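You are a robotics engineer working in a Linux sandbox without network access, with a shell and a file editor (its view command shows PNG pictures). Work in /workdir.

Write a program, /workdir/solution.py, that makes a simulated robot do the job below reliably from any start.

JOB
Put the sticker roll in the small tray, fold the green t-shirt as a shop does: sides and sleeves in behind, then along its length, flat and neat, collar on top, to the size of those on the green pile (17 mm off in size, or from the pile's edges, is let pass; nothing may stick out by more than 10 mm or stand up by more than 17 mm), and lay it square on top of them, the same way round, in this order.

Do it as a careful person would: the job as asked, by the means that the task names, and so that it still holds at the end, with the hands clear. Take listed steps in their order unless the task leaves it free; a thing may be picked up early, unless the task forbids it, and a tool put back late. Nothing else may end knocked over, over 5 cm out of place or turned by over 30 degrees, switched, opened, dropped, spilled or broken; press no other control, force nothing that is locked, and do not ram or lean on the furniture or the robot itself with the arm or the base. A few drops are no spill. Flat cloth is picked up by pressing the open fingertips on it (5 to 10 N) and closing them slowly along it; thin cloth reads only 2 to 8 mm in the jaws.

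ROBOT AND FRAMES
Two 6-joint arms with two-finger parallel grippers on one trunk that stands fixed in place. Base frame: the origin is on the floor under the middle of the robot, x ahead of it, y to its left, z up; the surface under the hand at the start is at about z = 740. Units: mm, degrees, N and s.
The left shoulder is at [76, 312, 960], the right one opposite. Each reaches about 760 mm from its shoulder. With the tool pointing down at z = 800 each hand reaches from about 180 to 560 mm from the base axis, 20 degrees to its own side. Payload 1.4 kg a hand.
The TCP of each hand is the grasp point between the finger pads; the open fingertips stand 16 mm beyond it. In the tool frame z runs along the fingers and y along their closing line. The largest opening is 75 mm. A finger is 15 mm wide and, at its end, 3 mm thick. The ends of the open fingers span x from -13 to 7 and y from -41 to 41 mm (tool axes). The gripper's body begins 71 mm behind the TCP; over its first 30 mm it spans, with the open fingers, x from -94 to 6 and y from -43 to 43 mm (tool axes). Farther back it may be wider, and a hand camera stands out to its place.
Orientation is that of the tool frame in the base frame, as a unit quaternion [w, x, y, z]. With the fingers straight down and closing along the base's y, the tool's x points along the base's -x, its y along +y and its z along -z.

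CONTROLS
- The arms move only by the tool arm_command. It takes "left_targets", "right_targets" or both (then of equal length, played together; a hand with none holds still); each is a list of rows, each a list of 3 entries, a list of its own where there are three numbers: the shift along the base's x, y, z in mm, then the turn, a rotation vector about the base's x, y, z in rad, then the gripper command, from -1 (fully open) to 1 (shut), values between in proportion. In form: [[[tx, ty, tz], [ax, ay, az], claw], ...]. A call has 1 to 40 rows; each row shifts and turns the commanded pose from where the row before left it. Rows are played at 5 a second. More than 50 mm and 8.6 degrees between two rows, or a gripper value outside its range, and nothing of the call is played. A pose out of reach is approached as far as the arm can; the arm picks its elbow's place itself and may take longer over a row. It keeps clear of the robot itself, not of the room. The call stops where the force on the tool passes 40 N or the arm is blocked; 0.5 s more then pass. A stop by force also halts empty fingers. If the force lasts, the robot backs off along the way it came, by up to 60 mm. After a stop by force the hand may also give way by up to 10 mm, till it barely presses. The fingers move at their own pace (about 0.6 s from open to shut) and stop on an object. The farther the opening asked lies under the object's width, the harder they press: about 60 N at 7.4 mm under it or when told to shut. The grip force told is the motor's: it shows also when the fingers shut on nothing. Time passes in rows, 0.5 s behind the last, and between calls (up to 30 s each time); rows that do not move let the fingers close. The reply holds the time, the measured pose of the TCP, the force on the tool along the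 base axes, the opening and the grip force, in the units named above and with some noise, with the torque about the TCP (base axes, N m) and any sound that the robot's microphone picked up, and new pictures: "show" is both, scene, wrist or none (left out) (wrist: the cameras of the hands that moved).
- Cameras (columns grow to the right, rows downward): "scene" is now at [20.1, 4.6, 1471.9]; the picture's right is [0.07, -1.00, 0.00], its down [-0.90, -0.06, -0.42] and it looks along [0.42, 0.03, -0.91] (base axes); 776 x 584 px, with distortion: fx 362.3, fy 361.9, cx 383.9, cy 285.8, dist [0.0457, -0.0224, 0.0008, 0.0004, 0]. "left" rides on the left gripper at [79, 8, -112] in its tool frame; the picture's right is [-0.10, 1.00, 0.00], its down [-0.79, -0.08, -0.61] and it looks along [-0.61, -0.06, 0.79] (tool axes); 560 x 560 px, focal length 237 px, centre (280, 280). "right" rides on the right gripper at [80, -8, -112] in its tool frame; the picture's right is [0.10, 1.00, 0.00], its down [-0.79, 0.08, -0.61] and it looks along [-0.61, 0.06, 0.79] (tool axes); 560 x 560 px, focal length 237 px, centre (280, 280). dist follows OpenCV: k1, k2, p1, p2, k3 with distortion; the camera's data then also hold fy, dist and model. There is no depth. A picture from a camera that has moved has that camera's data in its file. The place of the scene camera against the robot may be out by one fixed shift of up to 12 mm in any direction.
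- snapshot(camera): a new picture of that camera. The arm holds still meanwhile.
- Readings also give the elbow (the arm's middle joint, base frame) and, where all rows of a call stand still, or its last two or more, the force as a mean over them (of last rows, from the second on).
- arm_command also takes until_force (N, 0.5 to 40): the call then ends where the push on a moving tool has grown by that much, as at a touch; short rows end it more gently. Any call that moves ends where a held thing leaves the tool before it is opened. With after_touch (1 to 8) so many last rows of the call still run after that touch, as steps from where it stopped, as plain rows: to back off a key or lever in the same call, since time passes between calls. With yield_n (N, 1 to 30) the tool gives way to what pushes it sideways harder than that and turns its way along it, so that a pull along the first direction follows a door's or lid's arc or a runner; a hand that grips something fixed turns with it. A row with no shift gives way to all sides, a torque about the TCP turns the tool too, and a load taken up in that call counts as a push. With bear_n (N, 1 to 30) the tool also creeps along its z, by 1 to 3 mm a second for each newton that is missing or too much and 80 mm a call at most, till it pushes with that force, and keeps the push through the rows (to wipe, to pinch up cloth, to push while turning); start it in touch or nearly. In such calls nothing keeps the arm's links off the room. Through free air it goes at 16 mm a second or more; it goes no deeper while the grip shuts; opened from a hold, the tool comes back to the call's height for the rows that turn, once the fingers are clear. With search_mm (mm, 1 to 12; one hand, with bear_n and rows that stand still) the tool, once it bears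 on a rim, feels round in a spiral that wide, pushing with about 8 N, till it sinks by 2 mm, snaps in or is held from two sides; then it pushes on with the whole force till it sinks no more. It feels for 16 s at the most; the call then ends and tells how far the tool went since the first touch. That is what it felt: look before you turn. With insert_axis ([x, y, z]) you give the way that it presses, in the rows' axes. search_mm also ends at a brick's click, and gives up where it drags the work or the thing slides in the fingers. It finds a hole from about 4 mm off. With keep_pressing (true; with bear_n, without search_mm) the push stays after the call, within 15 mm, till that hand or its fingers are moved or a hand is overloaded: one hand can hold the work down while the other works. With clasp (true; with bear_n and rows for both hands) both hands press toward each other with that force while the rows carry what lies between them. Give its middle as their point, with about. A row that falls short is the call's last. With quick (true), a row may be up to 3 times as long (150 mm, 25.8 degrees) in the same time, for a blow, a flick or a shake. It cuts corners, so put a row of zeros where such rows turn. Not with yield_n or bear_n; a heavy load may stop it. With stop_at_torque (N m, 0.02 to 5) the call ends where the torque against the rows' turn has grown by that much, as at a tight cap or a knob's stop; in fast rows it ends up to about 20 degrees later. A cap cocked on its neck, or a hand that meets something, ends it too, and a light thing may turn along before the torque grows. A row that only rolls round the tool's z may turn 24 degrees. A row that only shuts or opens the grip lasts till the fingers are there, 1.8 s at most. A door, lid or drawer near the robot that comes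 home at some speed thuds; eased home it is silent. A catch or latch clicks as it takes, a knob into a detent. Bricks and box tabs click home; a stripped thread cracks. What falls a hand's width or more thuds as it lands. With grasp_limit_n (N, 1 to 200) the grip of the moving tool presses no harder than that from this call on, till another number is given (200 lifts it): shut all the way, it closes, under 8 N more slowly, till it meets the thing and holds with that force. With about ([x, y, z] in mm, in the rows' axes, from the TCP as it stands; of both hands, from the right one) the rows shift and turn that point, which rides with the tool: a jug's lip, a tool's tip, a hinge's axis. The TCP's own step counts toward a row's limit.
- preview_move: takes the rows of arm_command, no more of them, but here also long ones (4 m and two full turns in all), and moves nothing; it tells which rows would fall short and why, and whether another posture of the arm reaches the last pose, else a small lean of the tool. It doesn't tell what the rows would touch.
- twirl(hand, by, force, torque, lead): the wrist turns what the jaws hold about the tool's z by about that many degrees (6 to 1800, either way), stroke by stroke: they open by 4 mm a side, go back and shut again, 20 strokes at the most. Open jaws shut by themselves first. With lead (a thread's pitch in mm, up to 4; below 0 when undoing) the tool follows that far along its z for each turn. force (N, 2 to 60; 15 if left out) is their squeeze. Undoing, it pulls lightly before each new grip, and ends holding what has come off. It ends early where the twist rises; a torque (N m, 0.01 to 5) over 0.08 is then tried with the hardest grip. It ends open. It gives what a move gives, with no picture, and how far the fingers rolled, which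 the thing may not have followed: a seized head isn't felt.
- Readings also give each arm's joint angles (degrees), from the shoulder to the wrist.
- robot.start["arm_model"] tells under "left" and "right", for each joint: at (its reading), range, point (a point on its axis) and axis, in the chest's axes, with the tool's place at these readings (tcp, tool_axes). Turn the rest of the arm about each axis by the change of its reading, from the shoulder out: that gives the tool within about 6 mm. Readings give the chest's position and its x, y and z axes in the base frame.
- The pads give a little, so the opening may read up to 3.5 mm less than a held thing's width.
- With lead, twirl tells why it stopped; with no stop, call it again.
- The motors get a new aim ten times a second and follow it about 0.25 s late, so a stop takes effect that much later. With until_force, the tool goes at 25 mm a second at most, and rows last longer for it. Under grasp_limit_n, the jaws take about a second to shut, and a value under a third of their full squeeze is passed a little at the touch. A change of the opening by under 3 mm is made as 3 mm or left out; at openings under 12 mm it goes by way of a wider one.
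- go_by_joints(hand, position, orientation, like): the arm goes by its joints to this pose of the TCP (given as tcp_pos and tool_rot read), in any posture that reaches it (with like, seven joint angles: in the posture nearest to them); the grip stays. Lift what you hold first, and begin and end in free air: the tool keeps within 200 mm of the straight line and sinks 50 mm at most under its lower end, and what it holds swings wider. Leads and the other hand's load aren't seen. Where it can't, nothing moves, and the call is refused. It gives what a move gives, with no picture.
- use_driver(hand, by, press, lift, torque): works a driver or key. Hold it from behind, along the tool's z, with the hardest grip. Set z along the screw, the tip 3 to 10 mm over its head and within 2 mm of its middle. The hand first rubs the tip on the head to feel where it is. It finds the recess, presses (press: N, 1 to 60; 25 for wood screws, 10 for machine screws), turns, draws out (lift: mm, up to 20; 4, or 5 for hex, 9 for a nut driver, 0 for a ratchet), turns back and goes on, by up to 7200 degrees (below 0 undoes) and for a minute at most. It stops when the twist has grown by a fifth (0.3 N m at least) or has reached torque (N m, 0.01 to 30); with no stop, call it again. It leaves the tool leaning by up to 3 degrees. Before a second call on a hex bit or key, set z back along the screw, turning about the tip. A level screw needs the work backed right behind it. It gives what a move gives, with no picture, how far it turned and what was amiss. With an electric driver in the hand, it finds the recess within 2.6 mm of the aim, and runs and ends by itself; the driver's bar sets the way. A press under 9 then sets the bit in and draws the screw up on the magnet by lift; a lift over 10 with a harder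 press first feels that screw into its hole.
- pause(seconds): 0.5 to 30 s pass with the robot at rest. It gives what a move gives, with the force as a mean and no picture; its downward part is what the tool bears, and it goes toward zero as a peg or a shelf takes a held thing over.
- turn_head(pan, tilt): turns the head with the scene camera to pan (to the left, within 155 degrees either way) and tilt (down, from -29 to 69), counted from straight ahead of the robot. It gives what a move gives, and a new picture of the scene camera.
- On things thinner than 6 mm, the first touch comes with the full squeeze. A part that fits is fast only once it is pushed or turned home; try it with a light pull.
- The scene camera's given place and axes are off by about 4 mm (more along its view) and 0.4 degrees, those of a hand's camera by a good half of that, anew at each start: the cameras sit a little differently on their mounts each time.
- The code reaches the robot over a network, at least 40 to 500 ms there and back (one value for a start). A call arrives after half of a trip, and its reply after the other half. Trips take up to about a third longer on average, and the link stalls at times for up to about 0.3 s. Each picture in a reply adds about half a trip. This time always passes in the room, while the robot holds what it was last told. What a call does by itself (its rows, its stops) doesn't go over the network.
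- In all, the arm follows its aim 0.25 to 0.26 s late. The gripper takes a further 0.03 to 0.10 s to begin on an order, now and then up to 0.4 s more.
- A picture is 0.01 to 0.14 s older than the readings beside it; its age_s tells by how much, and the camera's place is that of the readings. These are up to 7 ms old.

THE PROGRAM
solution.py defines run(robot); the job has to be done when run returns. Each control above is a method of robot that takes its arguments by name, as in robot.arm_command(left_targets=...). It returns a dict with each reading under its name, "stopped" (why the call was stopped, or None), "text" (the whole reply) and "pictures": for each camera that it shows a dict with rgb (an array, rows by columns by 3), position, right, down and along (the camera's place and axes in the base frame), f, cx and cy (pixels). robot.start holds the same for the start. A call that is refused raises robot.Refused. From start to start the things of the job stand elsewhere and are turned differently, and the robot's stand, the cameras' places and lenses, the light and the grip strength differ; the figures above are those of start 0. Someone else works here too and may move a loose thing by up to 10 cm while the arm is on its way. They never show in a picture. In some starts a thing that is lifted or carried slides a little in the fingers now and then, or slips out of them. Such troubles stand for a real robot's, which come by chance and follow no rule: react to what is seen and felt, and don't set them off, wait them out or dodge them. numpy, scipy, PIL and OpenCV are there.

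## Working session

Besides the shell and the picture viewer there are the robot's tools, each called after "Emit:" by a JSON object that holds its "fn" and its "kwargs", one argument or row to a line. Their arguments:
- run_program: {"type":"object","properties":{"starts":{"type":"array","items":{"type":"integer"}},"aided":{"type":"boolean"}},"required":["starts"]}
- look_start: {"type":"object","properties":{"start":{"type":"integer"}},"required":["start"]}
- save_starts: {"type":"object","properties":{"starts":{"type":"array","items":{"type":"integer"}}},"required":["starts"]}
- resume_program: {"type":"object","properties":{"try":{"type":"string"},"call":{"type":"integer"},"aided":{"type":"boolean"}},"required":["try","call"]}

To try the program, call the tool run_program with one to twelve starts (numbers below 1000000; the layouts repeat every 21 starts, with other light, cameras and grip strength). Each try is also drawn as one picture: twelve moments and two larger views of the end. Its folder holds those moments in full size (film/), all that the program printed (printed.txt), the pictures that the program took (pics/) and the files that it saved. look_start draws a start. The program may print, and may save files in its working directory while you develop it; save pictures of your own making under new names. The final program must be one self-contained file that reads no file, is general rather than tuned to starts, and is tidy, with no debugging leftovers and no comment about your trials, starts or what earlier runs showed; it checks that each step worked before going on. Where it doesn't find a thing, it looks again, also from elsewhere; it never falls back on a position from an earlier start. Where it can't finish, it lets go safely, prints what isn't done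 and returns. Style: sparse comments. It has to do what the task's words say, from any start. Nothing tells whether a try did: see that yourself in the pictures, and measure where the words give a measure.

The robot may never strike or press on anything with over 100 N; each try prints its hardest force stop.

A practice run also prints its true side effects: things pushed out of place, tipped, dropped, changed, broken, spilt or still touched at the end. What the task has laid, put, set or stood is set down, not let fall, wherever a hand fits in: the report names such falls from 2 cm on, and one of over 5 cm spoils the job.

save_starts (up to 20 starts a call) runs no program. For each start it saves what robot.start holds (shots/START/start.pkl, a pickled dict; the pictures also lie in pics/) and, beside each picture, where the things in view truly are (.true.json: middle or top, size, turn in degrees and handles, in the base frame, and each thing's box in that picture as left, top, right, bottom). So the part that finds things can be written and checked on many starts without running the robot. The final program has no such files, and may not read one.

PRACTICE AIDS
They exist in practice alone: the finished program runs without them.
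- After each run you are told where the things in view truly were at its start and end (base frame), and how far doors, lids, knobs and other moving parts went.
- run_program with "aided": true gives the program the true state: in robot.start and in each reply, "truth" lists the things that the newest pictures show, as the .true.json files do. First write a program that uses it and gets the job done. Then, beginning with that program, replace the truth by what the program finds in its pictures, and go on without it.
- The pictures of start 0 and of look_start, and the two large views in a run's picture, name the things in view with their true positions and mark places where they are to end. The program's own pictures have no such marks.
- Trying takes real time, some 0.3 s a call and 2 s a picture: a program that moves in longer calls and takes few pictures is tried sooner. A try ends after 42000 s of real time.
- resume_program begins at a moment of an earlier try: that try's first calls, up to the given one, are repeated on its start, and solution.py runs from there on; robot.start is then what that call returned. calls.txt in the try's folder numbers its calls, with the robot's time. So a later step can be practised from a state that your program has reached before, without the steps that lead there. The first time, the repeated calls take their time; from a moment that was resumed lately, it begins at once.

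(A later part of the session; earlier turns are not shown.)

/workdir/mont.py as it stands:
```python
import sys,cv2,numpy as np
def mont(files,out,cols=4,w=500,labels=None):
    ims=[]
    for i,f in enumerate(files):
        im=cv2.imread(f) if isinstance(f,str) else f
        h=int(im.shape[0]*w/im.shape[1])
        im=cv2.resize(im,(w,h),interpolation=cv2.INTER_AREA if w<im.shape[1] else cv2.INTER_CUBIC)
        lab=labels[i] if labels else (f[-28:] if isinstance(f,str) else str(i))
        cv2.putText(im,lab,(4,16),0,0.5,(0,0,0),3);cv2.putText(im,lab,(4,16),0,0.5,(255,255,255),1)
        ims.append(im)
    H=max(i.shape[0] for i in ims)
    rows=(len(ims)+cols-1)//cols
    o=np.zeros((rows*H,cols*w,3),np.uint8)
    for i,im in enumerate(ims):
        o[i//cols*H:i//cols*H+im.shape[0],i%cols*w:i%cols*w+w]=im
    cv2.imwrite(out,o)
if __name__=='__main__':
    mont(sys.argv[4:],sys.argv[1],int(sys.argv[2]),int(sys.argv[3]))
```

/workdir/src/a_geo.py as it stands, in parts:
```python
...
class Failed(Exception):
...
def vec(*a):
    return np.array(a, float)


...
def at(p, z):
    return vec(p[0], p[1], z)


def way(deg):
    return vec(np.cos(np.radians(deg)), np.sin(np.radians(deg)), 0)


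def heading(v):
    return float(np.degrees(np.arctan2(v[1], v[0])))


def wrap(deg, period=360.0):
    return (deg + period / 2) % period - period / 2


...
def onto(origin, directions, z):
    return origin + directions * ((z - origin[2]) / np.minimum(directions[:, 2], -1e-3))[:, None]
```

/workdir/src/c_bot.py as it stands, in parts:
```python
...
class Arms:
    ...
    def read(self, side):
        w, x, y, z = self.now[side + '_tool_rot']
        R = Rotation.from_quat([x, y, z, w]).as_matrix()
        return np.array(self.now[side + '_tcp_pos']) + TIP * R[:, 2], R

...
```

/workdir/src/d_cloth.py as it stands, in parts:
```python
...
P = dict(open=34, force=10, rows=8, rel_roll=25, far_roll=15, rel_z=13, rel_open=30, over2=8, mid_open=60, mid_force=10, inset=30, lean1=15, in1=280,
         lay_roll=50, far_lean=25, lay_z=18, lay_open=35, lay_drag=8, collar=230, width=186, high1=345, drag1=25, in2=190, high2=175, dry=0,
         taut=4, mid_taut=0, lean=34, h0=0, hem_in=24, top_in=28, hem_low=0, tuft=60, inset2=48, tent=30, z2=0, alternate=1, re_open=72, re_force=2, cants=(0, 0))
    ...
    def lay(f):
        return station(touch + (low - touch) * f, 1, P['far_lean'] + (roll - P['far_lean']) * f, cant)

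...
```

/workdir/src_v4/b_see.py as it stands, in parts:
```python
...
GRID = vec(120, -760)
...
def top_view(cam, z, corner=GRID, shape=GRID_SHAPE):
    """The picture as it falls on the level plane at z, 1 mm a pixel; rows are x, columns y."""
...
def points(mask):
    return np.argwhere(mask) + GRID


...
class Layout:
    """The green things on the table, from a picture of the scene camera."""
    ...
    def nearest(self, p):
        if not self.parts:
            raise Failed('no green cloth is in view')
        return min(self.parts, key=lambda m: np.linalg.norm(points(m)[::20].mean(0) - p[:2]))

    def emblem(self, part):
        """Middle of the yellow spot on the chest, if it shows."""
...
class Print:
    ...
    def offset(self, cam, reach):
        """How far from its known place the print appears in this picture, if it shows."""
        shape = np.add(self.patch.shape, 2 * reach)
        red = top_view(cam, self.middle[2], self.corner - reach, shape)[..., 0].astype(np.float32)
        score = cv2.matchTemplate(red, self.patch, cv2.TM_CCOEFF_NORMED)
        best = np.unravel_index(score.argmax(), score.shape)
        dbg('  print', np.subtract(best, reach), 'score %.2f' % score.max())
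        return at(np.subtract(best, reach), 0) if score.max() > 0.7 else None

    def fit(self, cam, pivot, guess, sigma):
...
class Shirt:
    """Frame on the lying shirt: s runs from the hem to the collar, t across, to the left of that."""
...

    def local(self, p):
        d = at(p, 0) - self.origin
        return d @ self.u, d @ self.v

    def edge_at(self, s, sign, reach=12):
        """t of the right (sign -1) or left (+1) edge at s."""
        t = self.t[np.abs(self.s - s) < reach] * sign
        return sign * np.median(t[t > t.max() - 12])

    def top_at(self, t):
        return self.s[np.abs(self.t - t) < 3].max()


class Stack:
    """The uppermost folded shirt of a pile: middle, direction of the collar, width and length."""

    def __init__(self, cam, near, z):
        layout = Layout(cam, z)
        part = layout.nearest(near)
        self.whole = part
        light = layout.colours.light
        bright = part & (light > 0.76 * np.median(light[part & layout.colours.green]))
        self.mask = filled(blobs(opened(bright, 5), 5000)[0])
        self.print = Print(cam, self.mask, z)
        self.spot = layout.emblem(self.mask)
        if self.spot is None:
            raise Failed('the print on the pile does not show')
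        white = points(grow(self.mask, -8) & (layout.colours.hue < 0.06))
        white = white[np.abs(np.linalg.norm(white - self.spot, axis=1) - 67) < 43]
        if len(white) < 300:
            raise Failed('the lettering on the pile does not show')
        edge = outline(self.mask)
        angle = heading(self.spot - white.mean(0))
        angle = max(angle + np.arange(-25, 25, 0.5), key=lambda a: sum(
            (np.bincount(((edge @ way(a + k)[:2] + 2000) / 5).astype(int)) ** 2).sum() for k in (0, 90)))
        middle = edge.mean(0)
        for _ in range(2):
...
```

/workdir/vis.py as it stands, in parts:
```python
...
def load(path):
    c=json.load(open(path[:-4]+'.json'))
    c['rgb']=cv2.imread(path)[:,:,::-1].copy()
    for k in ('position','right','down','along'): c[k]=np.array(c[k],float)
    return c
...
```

View /workdir/pics/a.png

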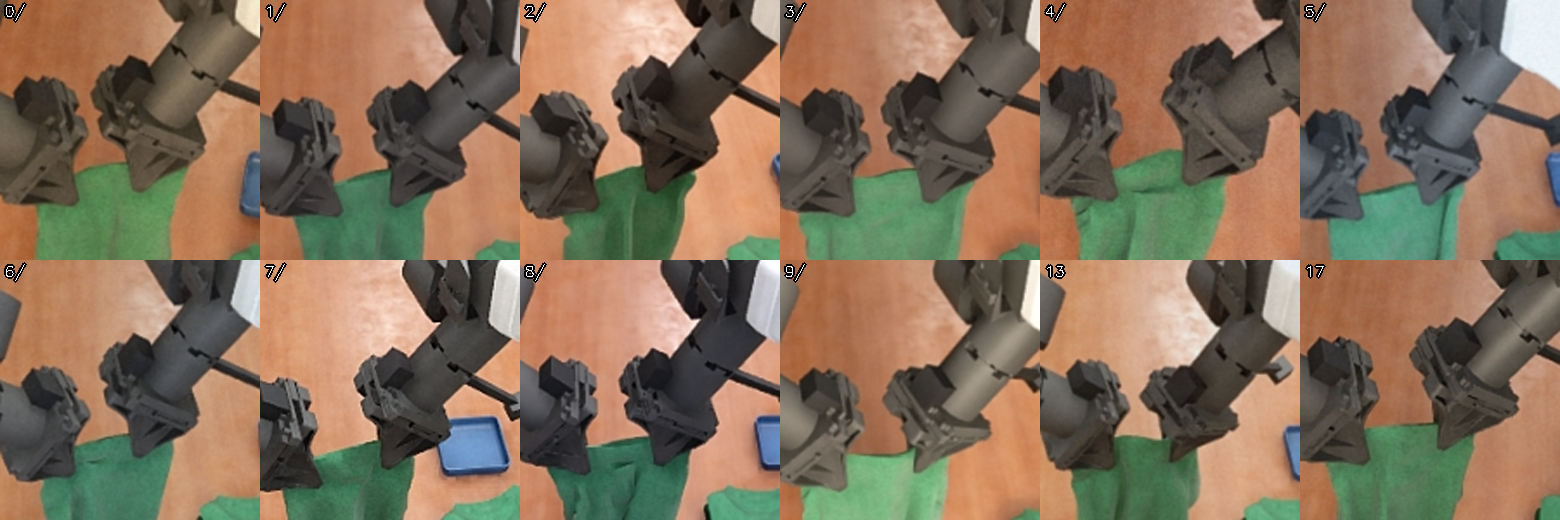

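```bash
cd /workdir && cat > hc.py <<'E'
import cv2,sys
from mont import mont
fs=sys.argv[1:]
mont([cv2.imread(f)[195:315,335:455] for f in fs],'pics/a.png',6,260,[f.split('start')[1][:2] for f in fs])
E
python3 hc.py $(ls runs/021_start*/d_hang_scene.png | sort -V)
```

```text
(no output)
```

View /workdir/pics/a.png

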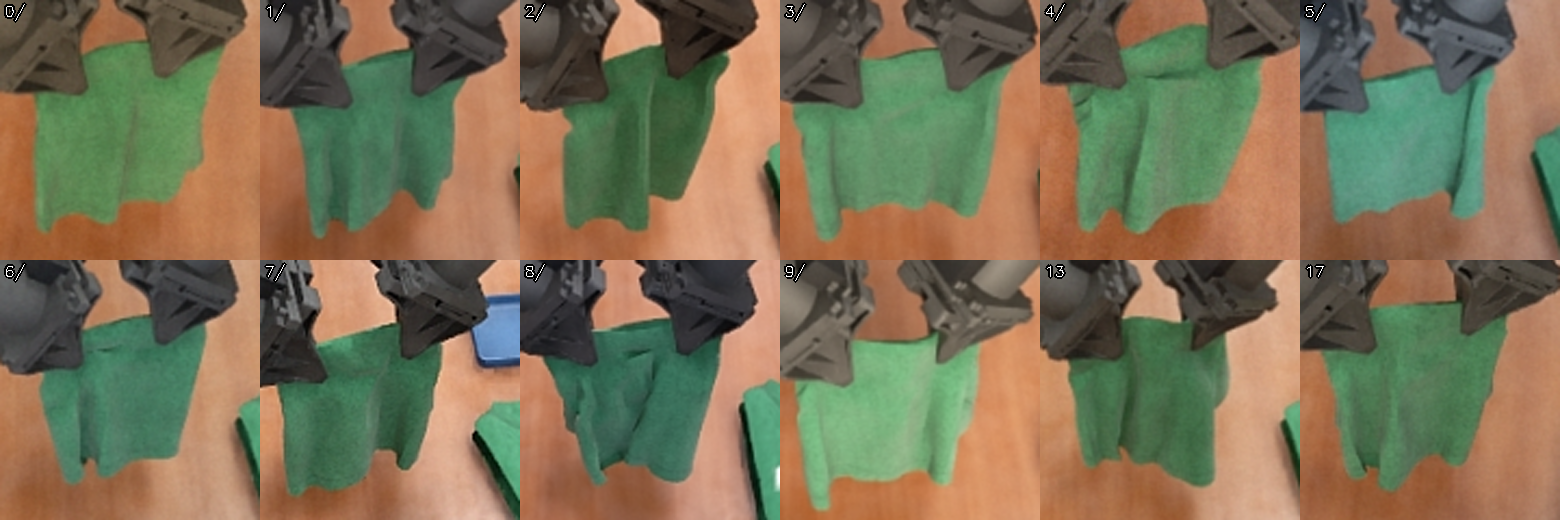

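```bash
cd /workdir && python3 - <<'E'
import cv2
from mont import mont
fs=['runs/017_start%d/side_%s.png'%(k,s) for k in (1,3,17) for s in ('left','right')]
mont([cv2.imread(f)[::-1,::-1][190:400,100:460].copy() for f in fs],'pics/a.png',2,720,[f.split('start')[1] for f in fs])
E
```

```text
(no output)
```

View /workdir/pics/a.png

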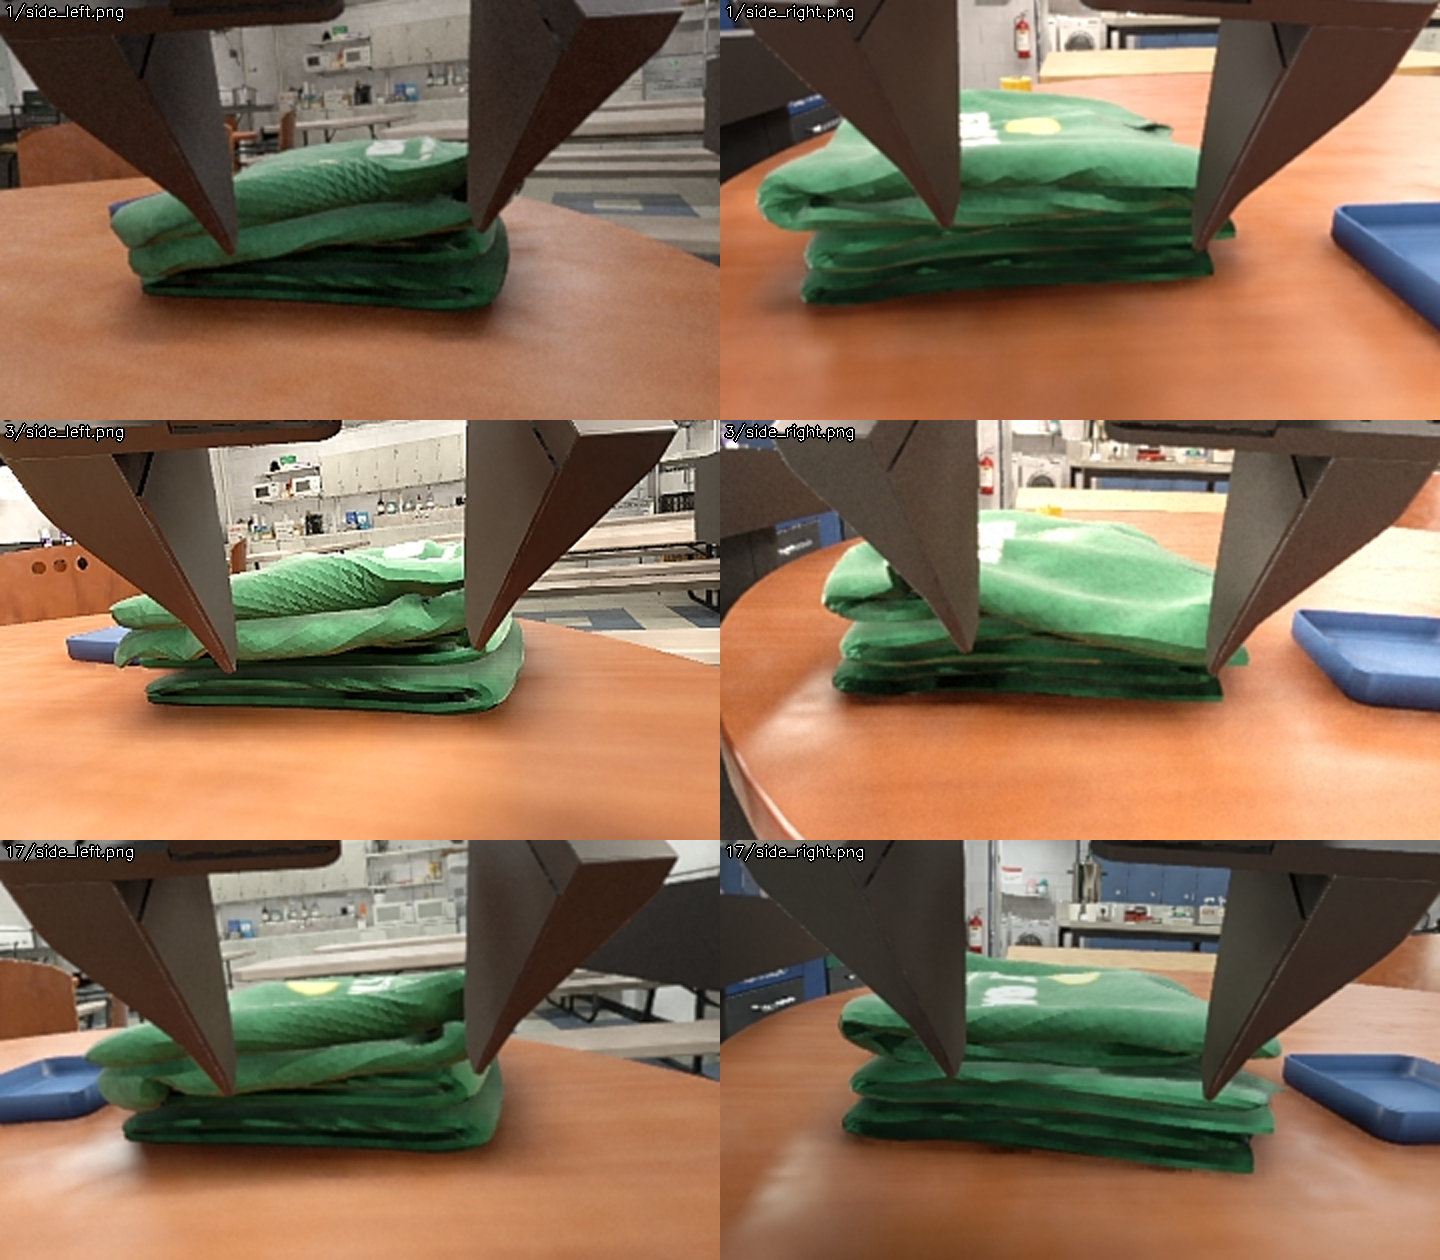

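```bash
cd /workdir && cat > t25.py <<'E'
import sys,re,ast,os,glob
import numpy as np
from vis import load
os.makedirs('/tmp/fk',exist_ok=True)
exec(open('src/a_geo.py').read()); dbg=lambda *a:None; exec(open('src/b_see.py').read())
for d in sorted(glob.glob('runs/%s_*'%sys.argv[1]),key=lambda d:int(re.findall(r'\d+',d)[-1])):
    T=open(d+'/log.txt').read()
    cam=load(d+'/map0.png'); lay=Layout(cam); shirt=Shirt(lay,lay.parts[0]); pile=Stack(cam,points(lay.parts[1]).mean(0),778)
    if os.path.exists(d+'/map2b.png'): pile=Stack(load(d+'/map2b.png'),vec(410,-270,0),778)
    necks=re.findall(r'PACK down.*neck (\[.*\])',T)
    o=[]
    for i,n in enumerate(necks):
        o.append((np.round(collar_on(load(d+'/d_down%d_scene.png'%i),pile,shirt)).tolist(),n))
    print(d[-2:],round(pile.length),round(shirt.length),np.round(shirt.local(shirt.spot)),*o)
E
python3 - <<'E'
s=open('/workdir/src/b_see.py').read()
s=s.replace('''        return at(np.subtract(best, reach), 0) if score.max() > 0.7 else None
''','''        if score.max() < 0.7:
            return None
        return at(np.subtract(ndi.center_of_mass(np.maximum(score - score.max() + 0.05, 0)), reach), 0)
''')
s=s.rstrip('\n')+'''

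    def local(self, p):
        d = p[..., :2] - self.middle[:2]
        return d @ self.u[:2], d @ self.v[:2]


def skyline(s, t):
    """The farthest s for each millimetre of t from -150 to 150."""
    line = np.full(301, -200.0)
    np.maximum.at(line, np.clip(np.round(t).astype(int), -150, 150) + 150, s)
    return line


def collar_on(cam, pile, shirt):
    """Where the collar's end of the shirt that lies on the pile is, in the pile's frame."""
    chest = Layout(cam, pile.middle[2] + 24)
    spot = chest.emblem(chest.nearest(pile.middle))
    if spot is None:
        raise Failed("the shirt's print does not show on the pile")
    spot = pile.local(spot)
    end = spot[0] + shirt.length - shirt.local(shirt.spot)[0]
    layout = Layout(cam, pile.middle[2] + 8)
    seen = skyline(*pile.local(points(layout.nearest(pile.middle))))
    under = skyline(*pile.local(onto(cam['position'], np.insert(points(pile.whole), 2, pile.middle[2], 1) - cam['position'], layout.z)))
    d = points(shirt.mask) - shirt.origin[:2]
    own = skyline(d @ shirt.u[:2] - shirt.length, d @ shirt.v[:2])[80:221]

    def misfit(place):
        s, t = place
        span = slice(80 + t, 221 + t)
        return np.minimum(np.abs(np.maximum(own + s, under[span]) - seen[span]), 10).mean() + ((s - end) / 25) ** 2 + ((t - 1.4 * spot[1]) / 30) ** 2

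    s, t = min(((end + s, t) for s in range(-20, 21, 2) for t in range(-70, 71, 2)), key=misfit)
    return vec(end, s, t, spot[1])
'''
open('/workdir/src/b_see.py','w').write(s)
E
python3 t25.py 021
```

```text
t0 216 447 [331.   2.] ([135.0, 125.0, -30.0, -20.0], '[110, -25]') ([136.0, 124.0, -30.0, -19.0], '[111, -19]')
t1 216 448 [332.   2.] ([136.0, 128.0, -24.0, -18.0], '[108, -39]') ([137.0, 123.0, -34.0, -16.0], '[109, -31]')Traceback (most recent call last):
  File "/workdir/t25.py", line 13, in <module>
    o.append((np.round(collar_on(load(d+'/d_down%d_scene.png'%i),pile,shirt)).tolist(),n))
                       ~~~~~~~~~^^^^^^^^^^^^^^^^^^^^^^^^^^^^^^^^^^^^^^^^^^^^
  File "<string>", line 314, in collar_on
Failed: the shirt's print does not show on the pile
```

```bash
cd /workdir && sed -i "s/^        o.append((np.round(collar_on/        try: o.append((np.round(collar_on/; s/^    print(d\[-2:\]/        except Failed: pass\n&/" t25.py && python3 t25.py 021 | sed 's/\.0//g'; python3 - <<'E'
import numpy as np,pickle,cv2
from vis import load
from mont import mont
exec(open('src/a_geo.py').read()); dbg=lambda *a:None; exec(open('src/b_see.py').read())
L=pickle.load(open('layouts.pkl','rb')); ims=[];D=[]
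for k in (0,1,2,3,4,5,6,7,8,9,13,17):
    cam=load('runs/021_start%d/map0.png'%k); lay=Layout(cam); sh=Shirt(lay,lay.parts[0]); p=Stack(cam,points(lay.parts[1]).mean(0),778)
    c=points(sh.mask).mean(0)-L[k]['shirt'][:2]
    D.append([*p.local(L[k]['pile']),*c,heading(p.u)-L[k]['h'],wrap(heading(sh.u)-L[k]['hs']),p.width,p.length]); print(k,np.round(D[-1],1))
    if k in (0,3,9):
        im=top_view(cam,778).copy()
        q=np.array([(p.middle+a*p.length/2*p.u+b*p.width/2*p.v)[:2]-GRID for a,b in((1,1),(1,-1),(-1,-1),(-1,1))])
        cv2.polylines(im,[q[:,::-1].round().astype(np.int32)],True,(255,0,0))
        i,j=(p.middle[:2]-GRID).astype(int); ims.append(im[i+160:i-160:-1,j+160:j-160:-1,::-1].copy())
print(np.mean(D,0).round(1))
mont(ims,'pics/a.png',3,480,['0','3','9'])
E
```

```text
t0 216 447 [331.   2.] ([135, 125, -30, -20], '[110, -25]') ([136, 124, -30, -19], '[111, -19]')
t1 216 448 [332.   2.] ([136, 128, -24, -18], '[108, -39]') ([137, 123, -34, -16], '[109, -31]')
t2 217 453 [335.   2.]
t3 215 447 [330.   2.] ([130, 116, -14, -4], '[107, -7]') ([129, 119, -12, -3], '[112, -7]')
t4 215 448 [331.   2.] ([132, 122, -48, -22], '[109, -33]') ([128, 120, -40, -18], '[107, -28]')
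t5 219 452 [334.   2.] ([128, 128, -4, -10], '[103, 10]') ([129, 129, -6, -17], '[104, 8]')
t6 218 450 [333.   2.] ([127, 119, -4, -11], '[106, 2]') ([130, 118, -6, -15], '[106, 3]')
t7 215 447 [331.   2.] ([138, 124, -28, -11], '[107, -13]') ([134, 120, -18, -8], '[103, -6]')
t8 216 448 [332.   2.] ([129, 127, -30, -18], '[108, -20]') ([128, 118, -42, -13], '[108, -21]')
t9 215 443 [328.   3.] ([136, 126, -38, -20], '[129, -38]') ([136, 126, -38, -20], '[130, -38]')
13 216 448 [332.   2.] ([140, 128, -36, -36], '[115, -53]') ([139, 139, -56, -36], '[113, -43]')
17 218 453 [334.   2.] ([133, 123, 6, -3], '[99, 10]') ([129, 123, 8, -1], '[99, 10]')
0 [ -0.3  -4.    0.7  13.2   0.8   0.6 173.8 215.5]
1 [ 3.900e+00 -9.100e+00  8.000e-01  1.670e+01 -1.000e-01 -1.000e-01
  1.707e+02  2.156e+02]
2 [-3.600e+00  1.000e+00  7.900e+00  1.190e+01  2.000e-01  1.000e-01
  1.728e+02  2.174e+02]
3 [ 9.600e+00  8.000e-01 -2.900e+00  4.800e+00  2.000e-01 -3.000e-01
  1.719e+02  2.154e+02]
4 [ 2.300e+00 -3.700e+00  2.600e+00  1.050e+01 -3.000e-01 -2.000e-01
  1.719e+02  2.151e+02]
5 [ -5.3  11.5   6.2   2.2   0.6   0.7 175.9 219.7]
6 [  7.4   6.3   0.7   4.1   0.4  -0.3 172.5 216.8]
7 [-8.000e-01  4.900e+00  5.300e+00  4.400e+00  6.000e-01  1.000e-01
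  1.716e+02  2.147e+02]
8 [  7.8   0.9  -2.3   6.8   0.6  -0.  171.7 214.9]
9 [ 22.6 -11.  -15.   12.7   0.8  -0.3 168.6 221.9]
13 [ 9.700e+00 -5.700e+00 -6.000e+00  1.370e+01  7.000e-01 -1.000e-01
  1.728e+02  2.157e+02]
17 [-3.900e+00  2.700e+00  8.800e+00  5.200e+00  8.000e-01 -1.000e-01
  1.740e+02  2.184e+02]
[  4.1  -0.4   0.6   8.8   0.5  -0.  172.4 216.8]
```

View /workdir/pics/a.png

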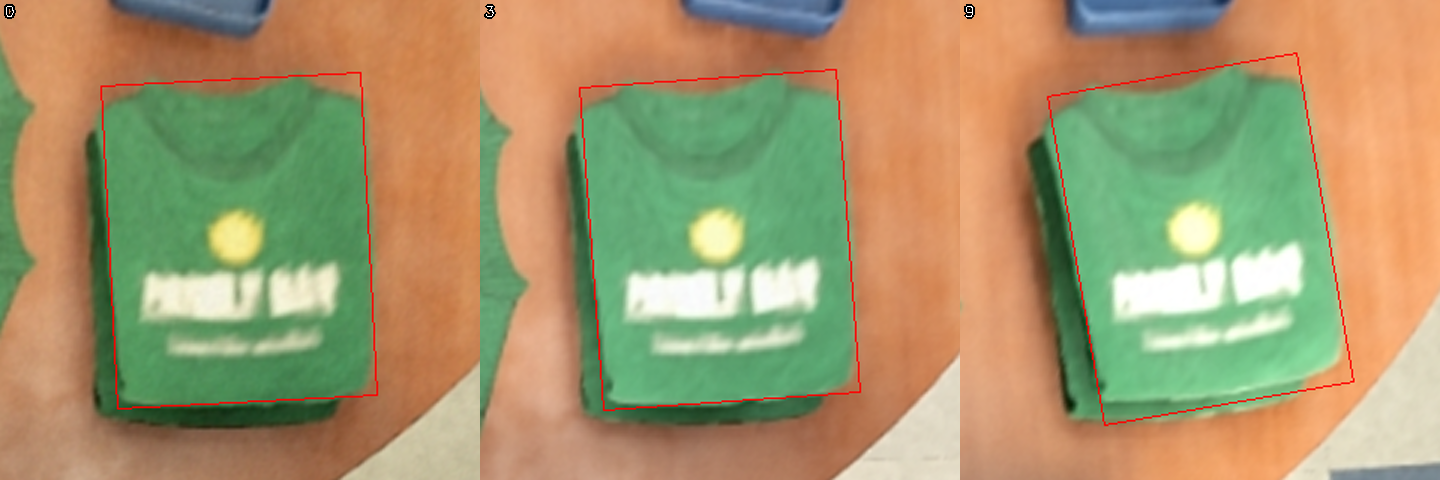

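```bash
cd /workdir && python3 - <<'E'
import json,glob
for f in sorted(glob.glob('shots/*/pics/*scene*.true.json')+glob.glob('shots/*/*scene*.true.json'))[:20]:
    T=json.load(open(f))
    T=T if isinstance(T,list) else T.get('things',T)
    print(f.split('/')[1],[(t.get('size'),t.get('yaw'),t['centre']) for t in T if t['name'].startswith('folded')])
print([t for t in T if t['name'].startswith('folded')][0])
E
ls runs/021_start3/pics | head -60 | tr '\n' ' '
```

```text
0 [([189.0, 229.0, 21.0], -88.0, [395.0, -293.0, 771.0]), ([189.0, 229.0, 21.0], -91.0, [396.0, -287.0, 750.0])]
1 [([189.0, 229.0, 21.0], -83.0, [424.0, -375.0, 771.0]), ([189.0, 229.0, 21.0], -86.0, [424.0, -367.0, 750.0])]
10 [([189.0, 229.0, 21.0], -84.0, [428.0, -297.0, 771.0]), ([189.0, 229.0, 21.0], -87.0, [426.0, -295.0, 750.0])]
11 [([189.0, 229.0, 21.0], -95.0, [423.0, -410.0, 771.0]), ([189.0, 229.0, 21.0], -98.0, [421.0, -412.0, 750.0])]
12 [([189.0, 229.0, 21.0], -85.0, [448.0, -333.0, 771.0]), ([189.0, 229.0, 21.0], -87.0, [446.0, -330.0, 750.0])]
13 [([189.0, 229.0, 21.0], -86.0, [437.0, -323.0, 771.0]), ([189.0, 229.0, 21.0], -89.0, [435.0, -319.0, 750.0])]
14 [([189.0, 229.0, 21.0], -96.0, [446.0, -491.0, 771.0]), ([189.0, 229.0, 21.0], -99.0, [445.0, -489.0, 750.0])]
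15 [([189.0, 229.0, 21.0], -96.0, [394.0, -313.0, 771.0]), ([189.0, 229.0, 21.0], -98.0, [392.0, -311.0, 750.0])]
16 [([189.0, 229.0, 21.0], -75.0, [430.0, -314.0, 771.0]), ([189.0, 229.0, 21.0], -78.0, [429.0, -305.0, 750.0])]
17 [([189.0, 229.0, 21.0], -109.0, [383.0, -299.0, 771.0]), ([189.0, 229.0, 21.0], -112.0, [382.0, -298.0, 750.0])]
18 [([189.0, 229.0, 21.0], -79.0, [433.0, -318.0, 771.0]), ([189.0, 229.0, 21.0], -81.0, [433.0, -311.0, 750.0])]
19 [([189.0, 229.0, 21.0], -82.0, [462.0, -289.0, 771.0]), ([189.0, 229.0, 21.0], -84.0, [461.0, -284.0, 750.0])]
2 [([189.0, 229.0, 21.0], -85.0, [423.0, -343.0, 771.0]), ([189.0, 229.0, 21.0], -88.0, [421.0, -342.0, 750.0])]
3 [([189.0, 229.0, 21.0], -86.0, [406.0, -259.0, 771.0]), ([189.0, 229.0, 21.0], -89.0, [405.0, -256.0, 750.0])]
4 [([189.0, 229.0, 21.0], -77.0, [386.0, -316.0, 771.0]), ([189.0, 229.0, 21.0], -80.0, [384.0, -309.0, 750.0])]
5 [([189.0, 229.0, 21.0], -85.0, [443.0, -347.0, 771.0]), ([189.0, 229.0, 21.0], -88.0, [441.0, -345.0, 750.0])]
6 [([189.0, 229.0, 21.0], -84.0, [451.0, -349.0, 771.0]), ([189.0, 229.0, 21.0], -86.0, [451.0, -344.0, 750.0])]
7 [([189.0, 229.0, 21.0], -70.0, [423.0, -240.0, 771.0]), ([189.0, 229.0, 21.0], -72.0, [421.0, -232.0, 750.0])]
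8 [([189.0, 229.0, 21.0], -91.0, [450.0, -291.0, 771.0]), ([189.0, 229.0, 21.0], -94.0, [448.0, -290.0, 750.0])]
9 [([189.0, 229.0, 21.0], -81.0, [437.0, -443.0, 771.0]), ([189.0, 229.0, 21.0], -84.0, [437.0, -437.0, 750.0])]
{'name': 'folded green t-shirt', 'centre': [437.0, -443.0, 771.0], 'size': [189.0, 229.0, 21.0], 'yaw': -81.0, 'tilt': 0, 'foot_top_z': [761.0, 782.0], 'box': [509, 214, 605, 300]}
000_left.json 000_left.png 000_right.json 000_right.png 000_scene.json 000_scene.png 003_scene.json 003_scene.png 007_left.json 007_left.png 007_right.json 007_right.png 010_left.json 010_left.png 010_right.json 010_right.png 012_left.json 012_left.png 012_right.json 012_right.png 017_left.json 017_left.png 017_right.json 017_right.png 019_left.json 019_left.png 019_right.json 019_right.png 019_scene.json 019_scene.png 021_left.json 021_left.png 021_right.json 021_right.png 025_left.json 025_left.png 025_right.json 025_right.png 031_scene.json 031_scene.png 032_scene.json 032_scene.png 036_left.json 036_left.png 036_right.json 036_right.png 039_left.json 039_left.png 039_right.json 039_right.png 041_left.json 041_left.png 041_right.json 041_right.png 046_left.json 046_left.png 046_right.json 046_right.png 048_left.json 048_left.png 
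```

View /workdir/runs/021_start3/film.png

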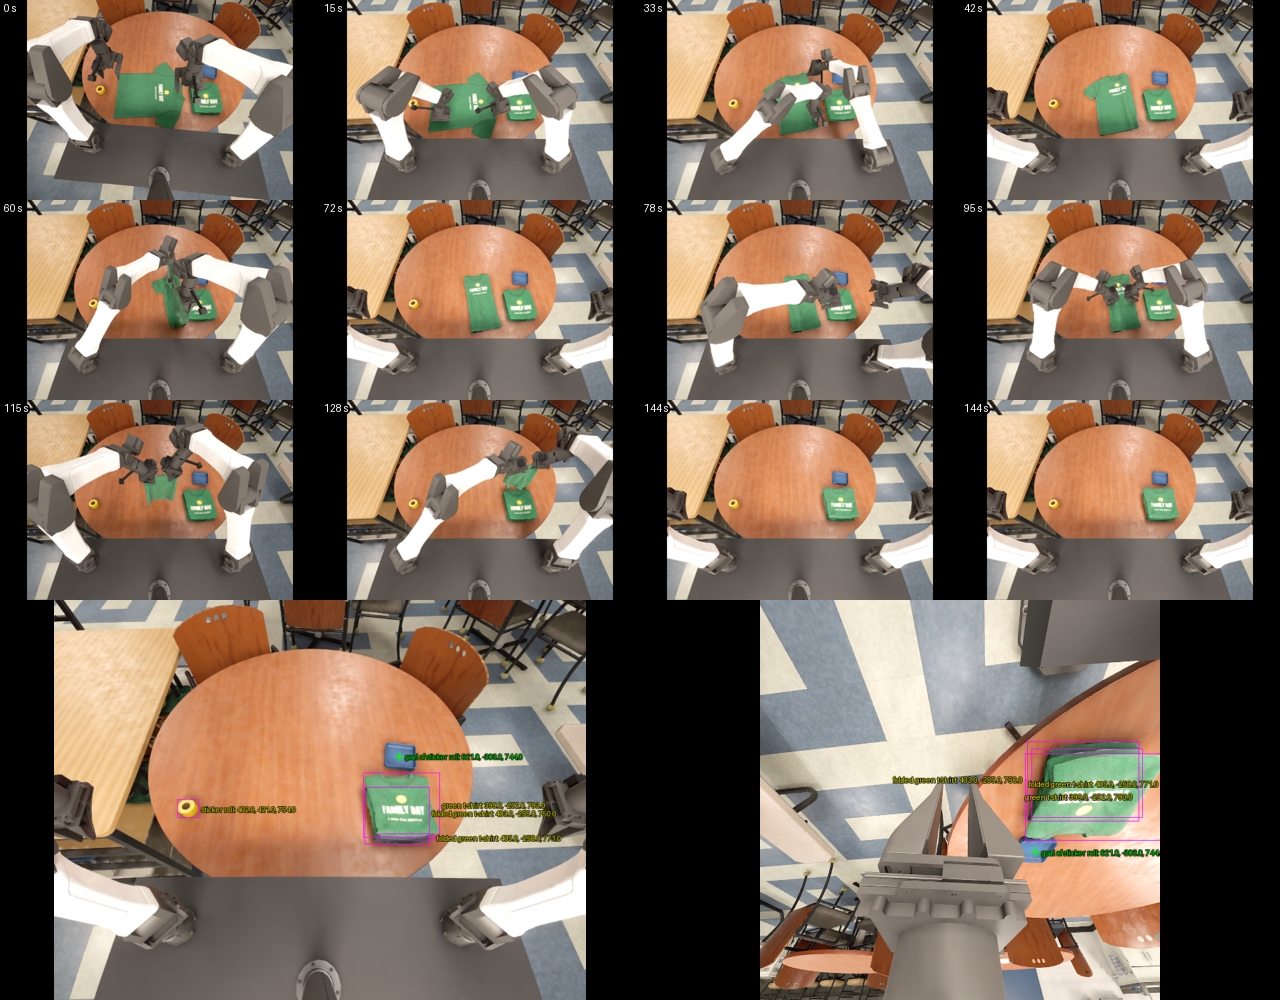

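```bash
cd /workdir && python3 - <<'E'
import numpy as np,json,glob,cv2
from vis import load
exec(open('src/a_geo.py').read()); dbg=lambda *a:None; exec(open('src/b_see.py').read())
np.set_printoptions(suppress=True,linewidth=200)
A=[]
for k in (0,1,2,3,4,5,6,7,8,13,17):
    T=json.load(open(glob.glob('shots/%d/pics/*scene*.true.json'%k)[0])); T=T if isinstance(T,list) else T['things']
    top,low=[t for t in T if t['name'].startswith('folded')]; ts=[t for t in T if t['name']=='green t-shirt'][0]
    cam=load('runs/021_start%d/map0.png'%k)
    lay=Layout(cam); sh=Shirt(lay,lay.parts[0]); p=Stack(cam,points(lay.parts[1]).mean(0),778)
    # map scale and shift from the flat shirt
    hem=np.mean(ts['own_corners'][:2],0); sc=166.5/sh.half
    fix=lambda P:(P-sh.origin[:2])*sc+hem[:2]
    out=[]
    for t,z,sg in((top,772,-1),(low,748,1)):
        l=Layout(cam,z); P=fix(points(l.nearest(np.array(t['centre']))))-t['centre'][:2]
        s,tt=P@way(t['yaw']+90)[:2],P@way(t['yaw']+180)[:2]
        out+=[sg*(sg*tt[np.abs(s-a)<4]).max() for a in(-80,-40,0,40,75)]
    d=fix(p.middle[:2])-top['centre'][:2]
    A.append(out+[d@p.u[:2],d@p.v[:2],sc*100]); print(k,np.round(A[-1]))
print(np.mean(A,0).round(1))
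E
```

```text
0 [ -98.  -99. -101. -100.  -99.   72.   74.   75.   77.   80.    0.   -9.  101.]
1 [-92. -94. -95. -94. -94.  75.  76.  77.  79.  80.  -6.  -4. 101.]
2 [-90. -92. -94. -93. -93.  84.  84.  86.  87.  88.  -4.  -3.  99.]
3 [-93. -94. -96. -95. -95.  79.  80.  82.  84.  85.  -8.  -4. 101.]
4 [-96. -97. -98. -98. -97.  74.  74.  76.  77.  79.  -8.  -6. 101.]
5 [-100. -102. -104. -103. -102.   76.   76.   78.   79.   82.    1.  -10.  100.]
6 [-93. -95. -96. -95. -95.  78.  78.  79.  80.  81. -10.  -5. 100.]
7 [-96. -98. -99. -98. -97.  73.  74.  75.  76.  78.  -6.  -7. 101.]
8 [-93. -95. -96. -95. -95.  81.  83.  85.  86.  88.  -6.  -5. 101.]
13 [-96. -98. -99. -98. -98.  76.  76.  78.  80.  82.  -5.  -7. 101.]
17 [-91. -92. -94. -94. -93.  84.  85.  87.  88.  90.  -4.  -4. 100.]
[-94.4 -96.  -97.5 -96.7 -96.1  77.5  78.2  80.   81.3  83.1  -5.   -5.8 100.5]
```

```bash
cd /workdir && ls runs/021_start3/pics | grep png | sed -n 28,50p | tr '\n' ' '; python3 - <<'E'
import numpy as np,json,glob,cv2
from vis import load
from mont import mont
exec(open('src/a_geo.py').read()); dbg=lambda *a:None; exec(open('src/b_see.py').read())
fs=sorted(glob.glob('runs/021_start3/pics/*_[lr]*.png'))
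fs=[f for f in fs if 55<=int(f.split('/')[-1][:3])<=68][:4]
ims=[]
c=vec(406,-259,0)
for f,z in [(f,775) for f in fs]+[('runs/021_start3/pics/000_right.png',772),('runs/021_start3/map0.png',772)]:
    im=top_view(load(f),z).copy()
    q=np.array([(c+a*114.5*way(4)+b*94.5*way(94))[:2]-GRID for a,b in((1,1),(1,-1),(-1,-1),(-1,1))])
    cv2.polylines(im,[q[:,::-1].round().astype(np.int32)],True,(255,0,0))
    i,j=(c[:2]-GRID).astype(int); ims.append(im[i+160:i-160:-1,j+160:j-160:-1,::-1].copy())
mont(ims,'pics/a.png',3,480,[f[-14:] for f in fs]+['start','scene'])
E
```

```text
046_left.png 046_right.png 048_left.png 048_right.png 048_scene.png 050_left.png 050_right.png 054_left.png 054_right.png 060_scene.png 061_scene.png 066_left.png 066_right.png 068_left.png 068_right.png 079_left.png 079_right.png 082_left.png 082_right.png 084_left.png 084_right.png 089_left.png 089_right.png 
```

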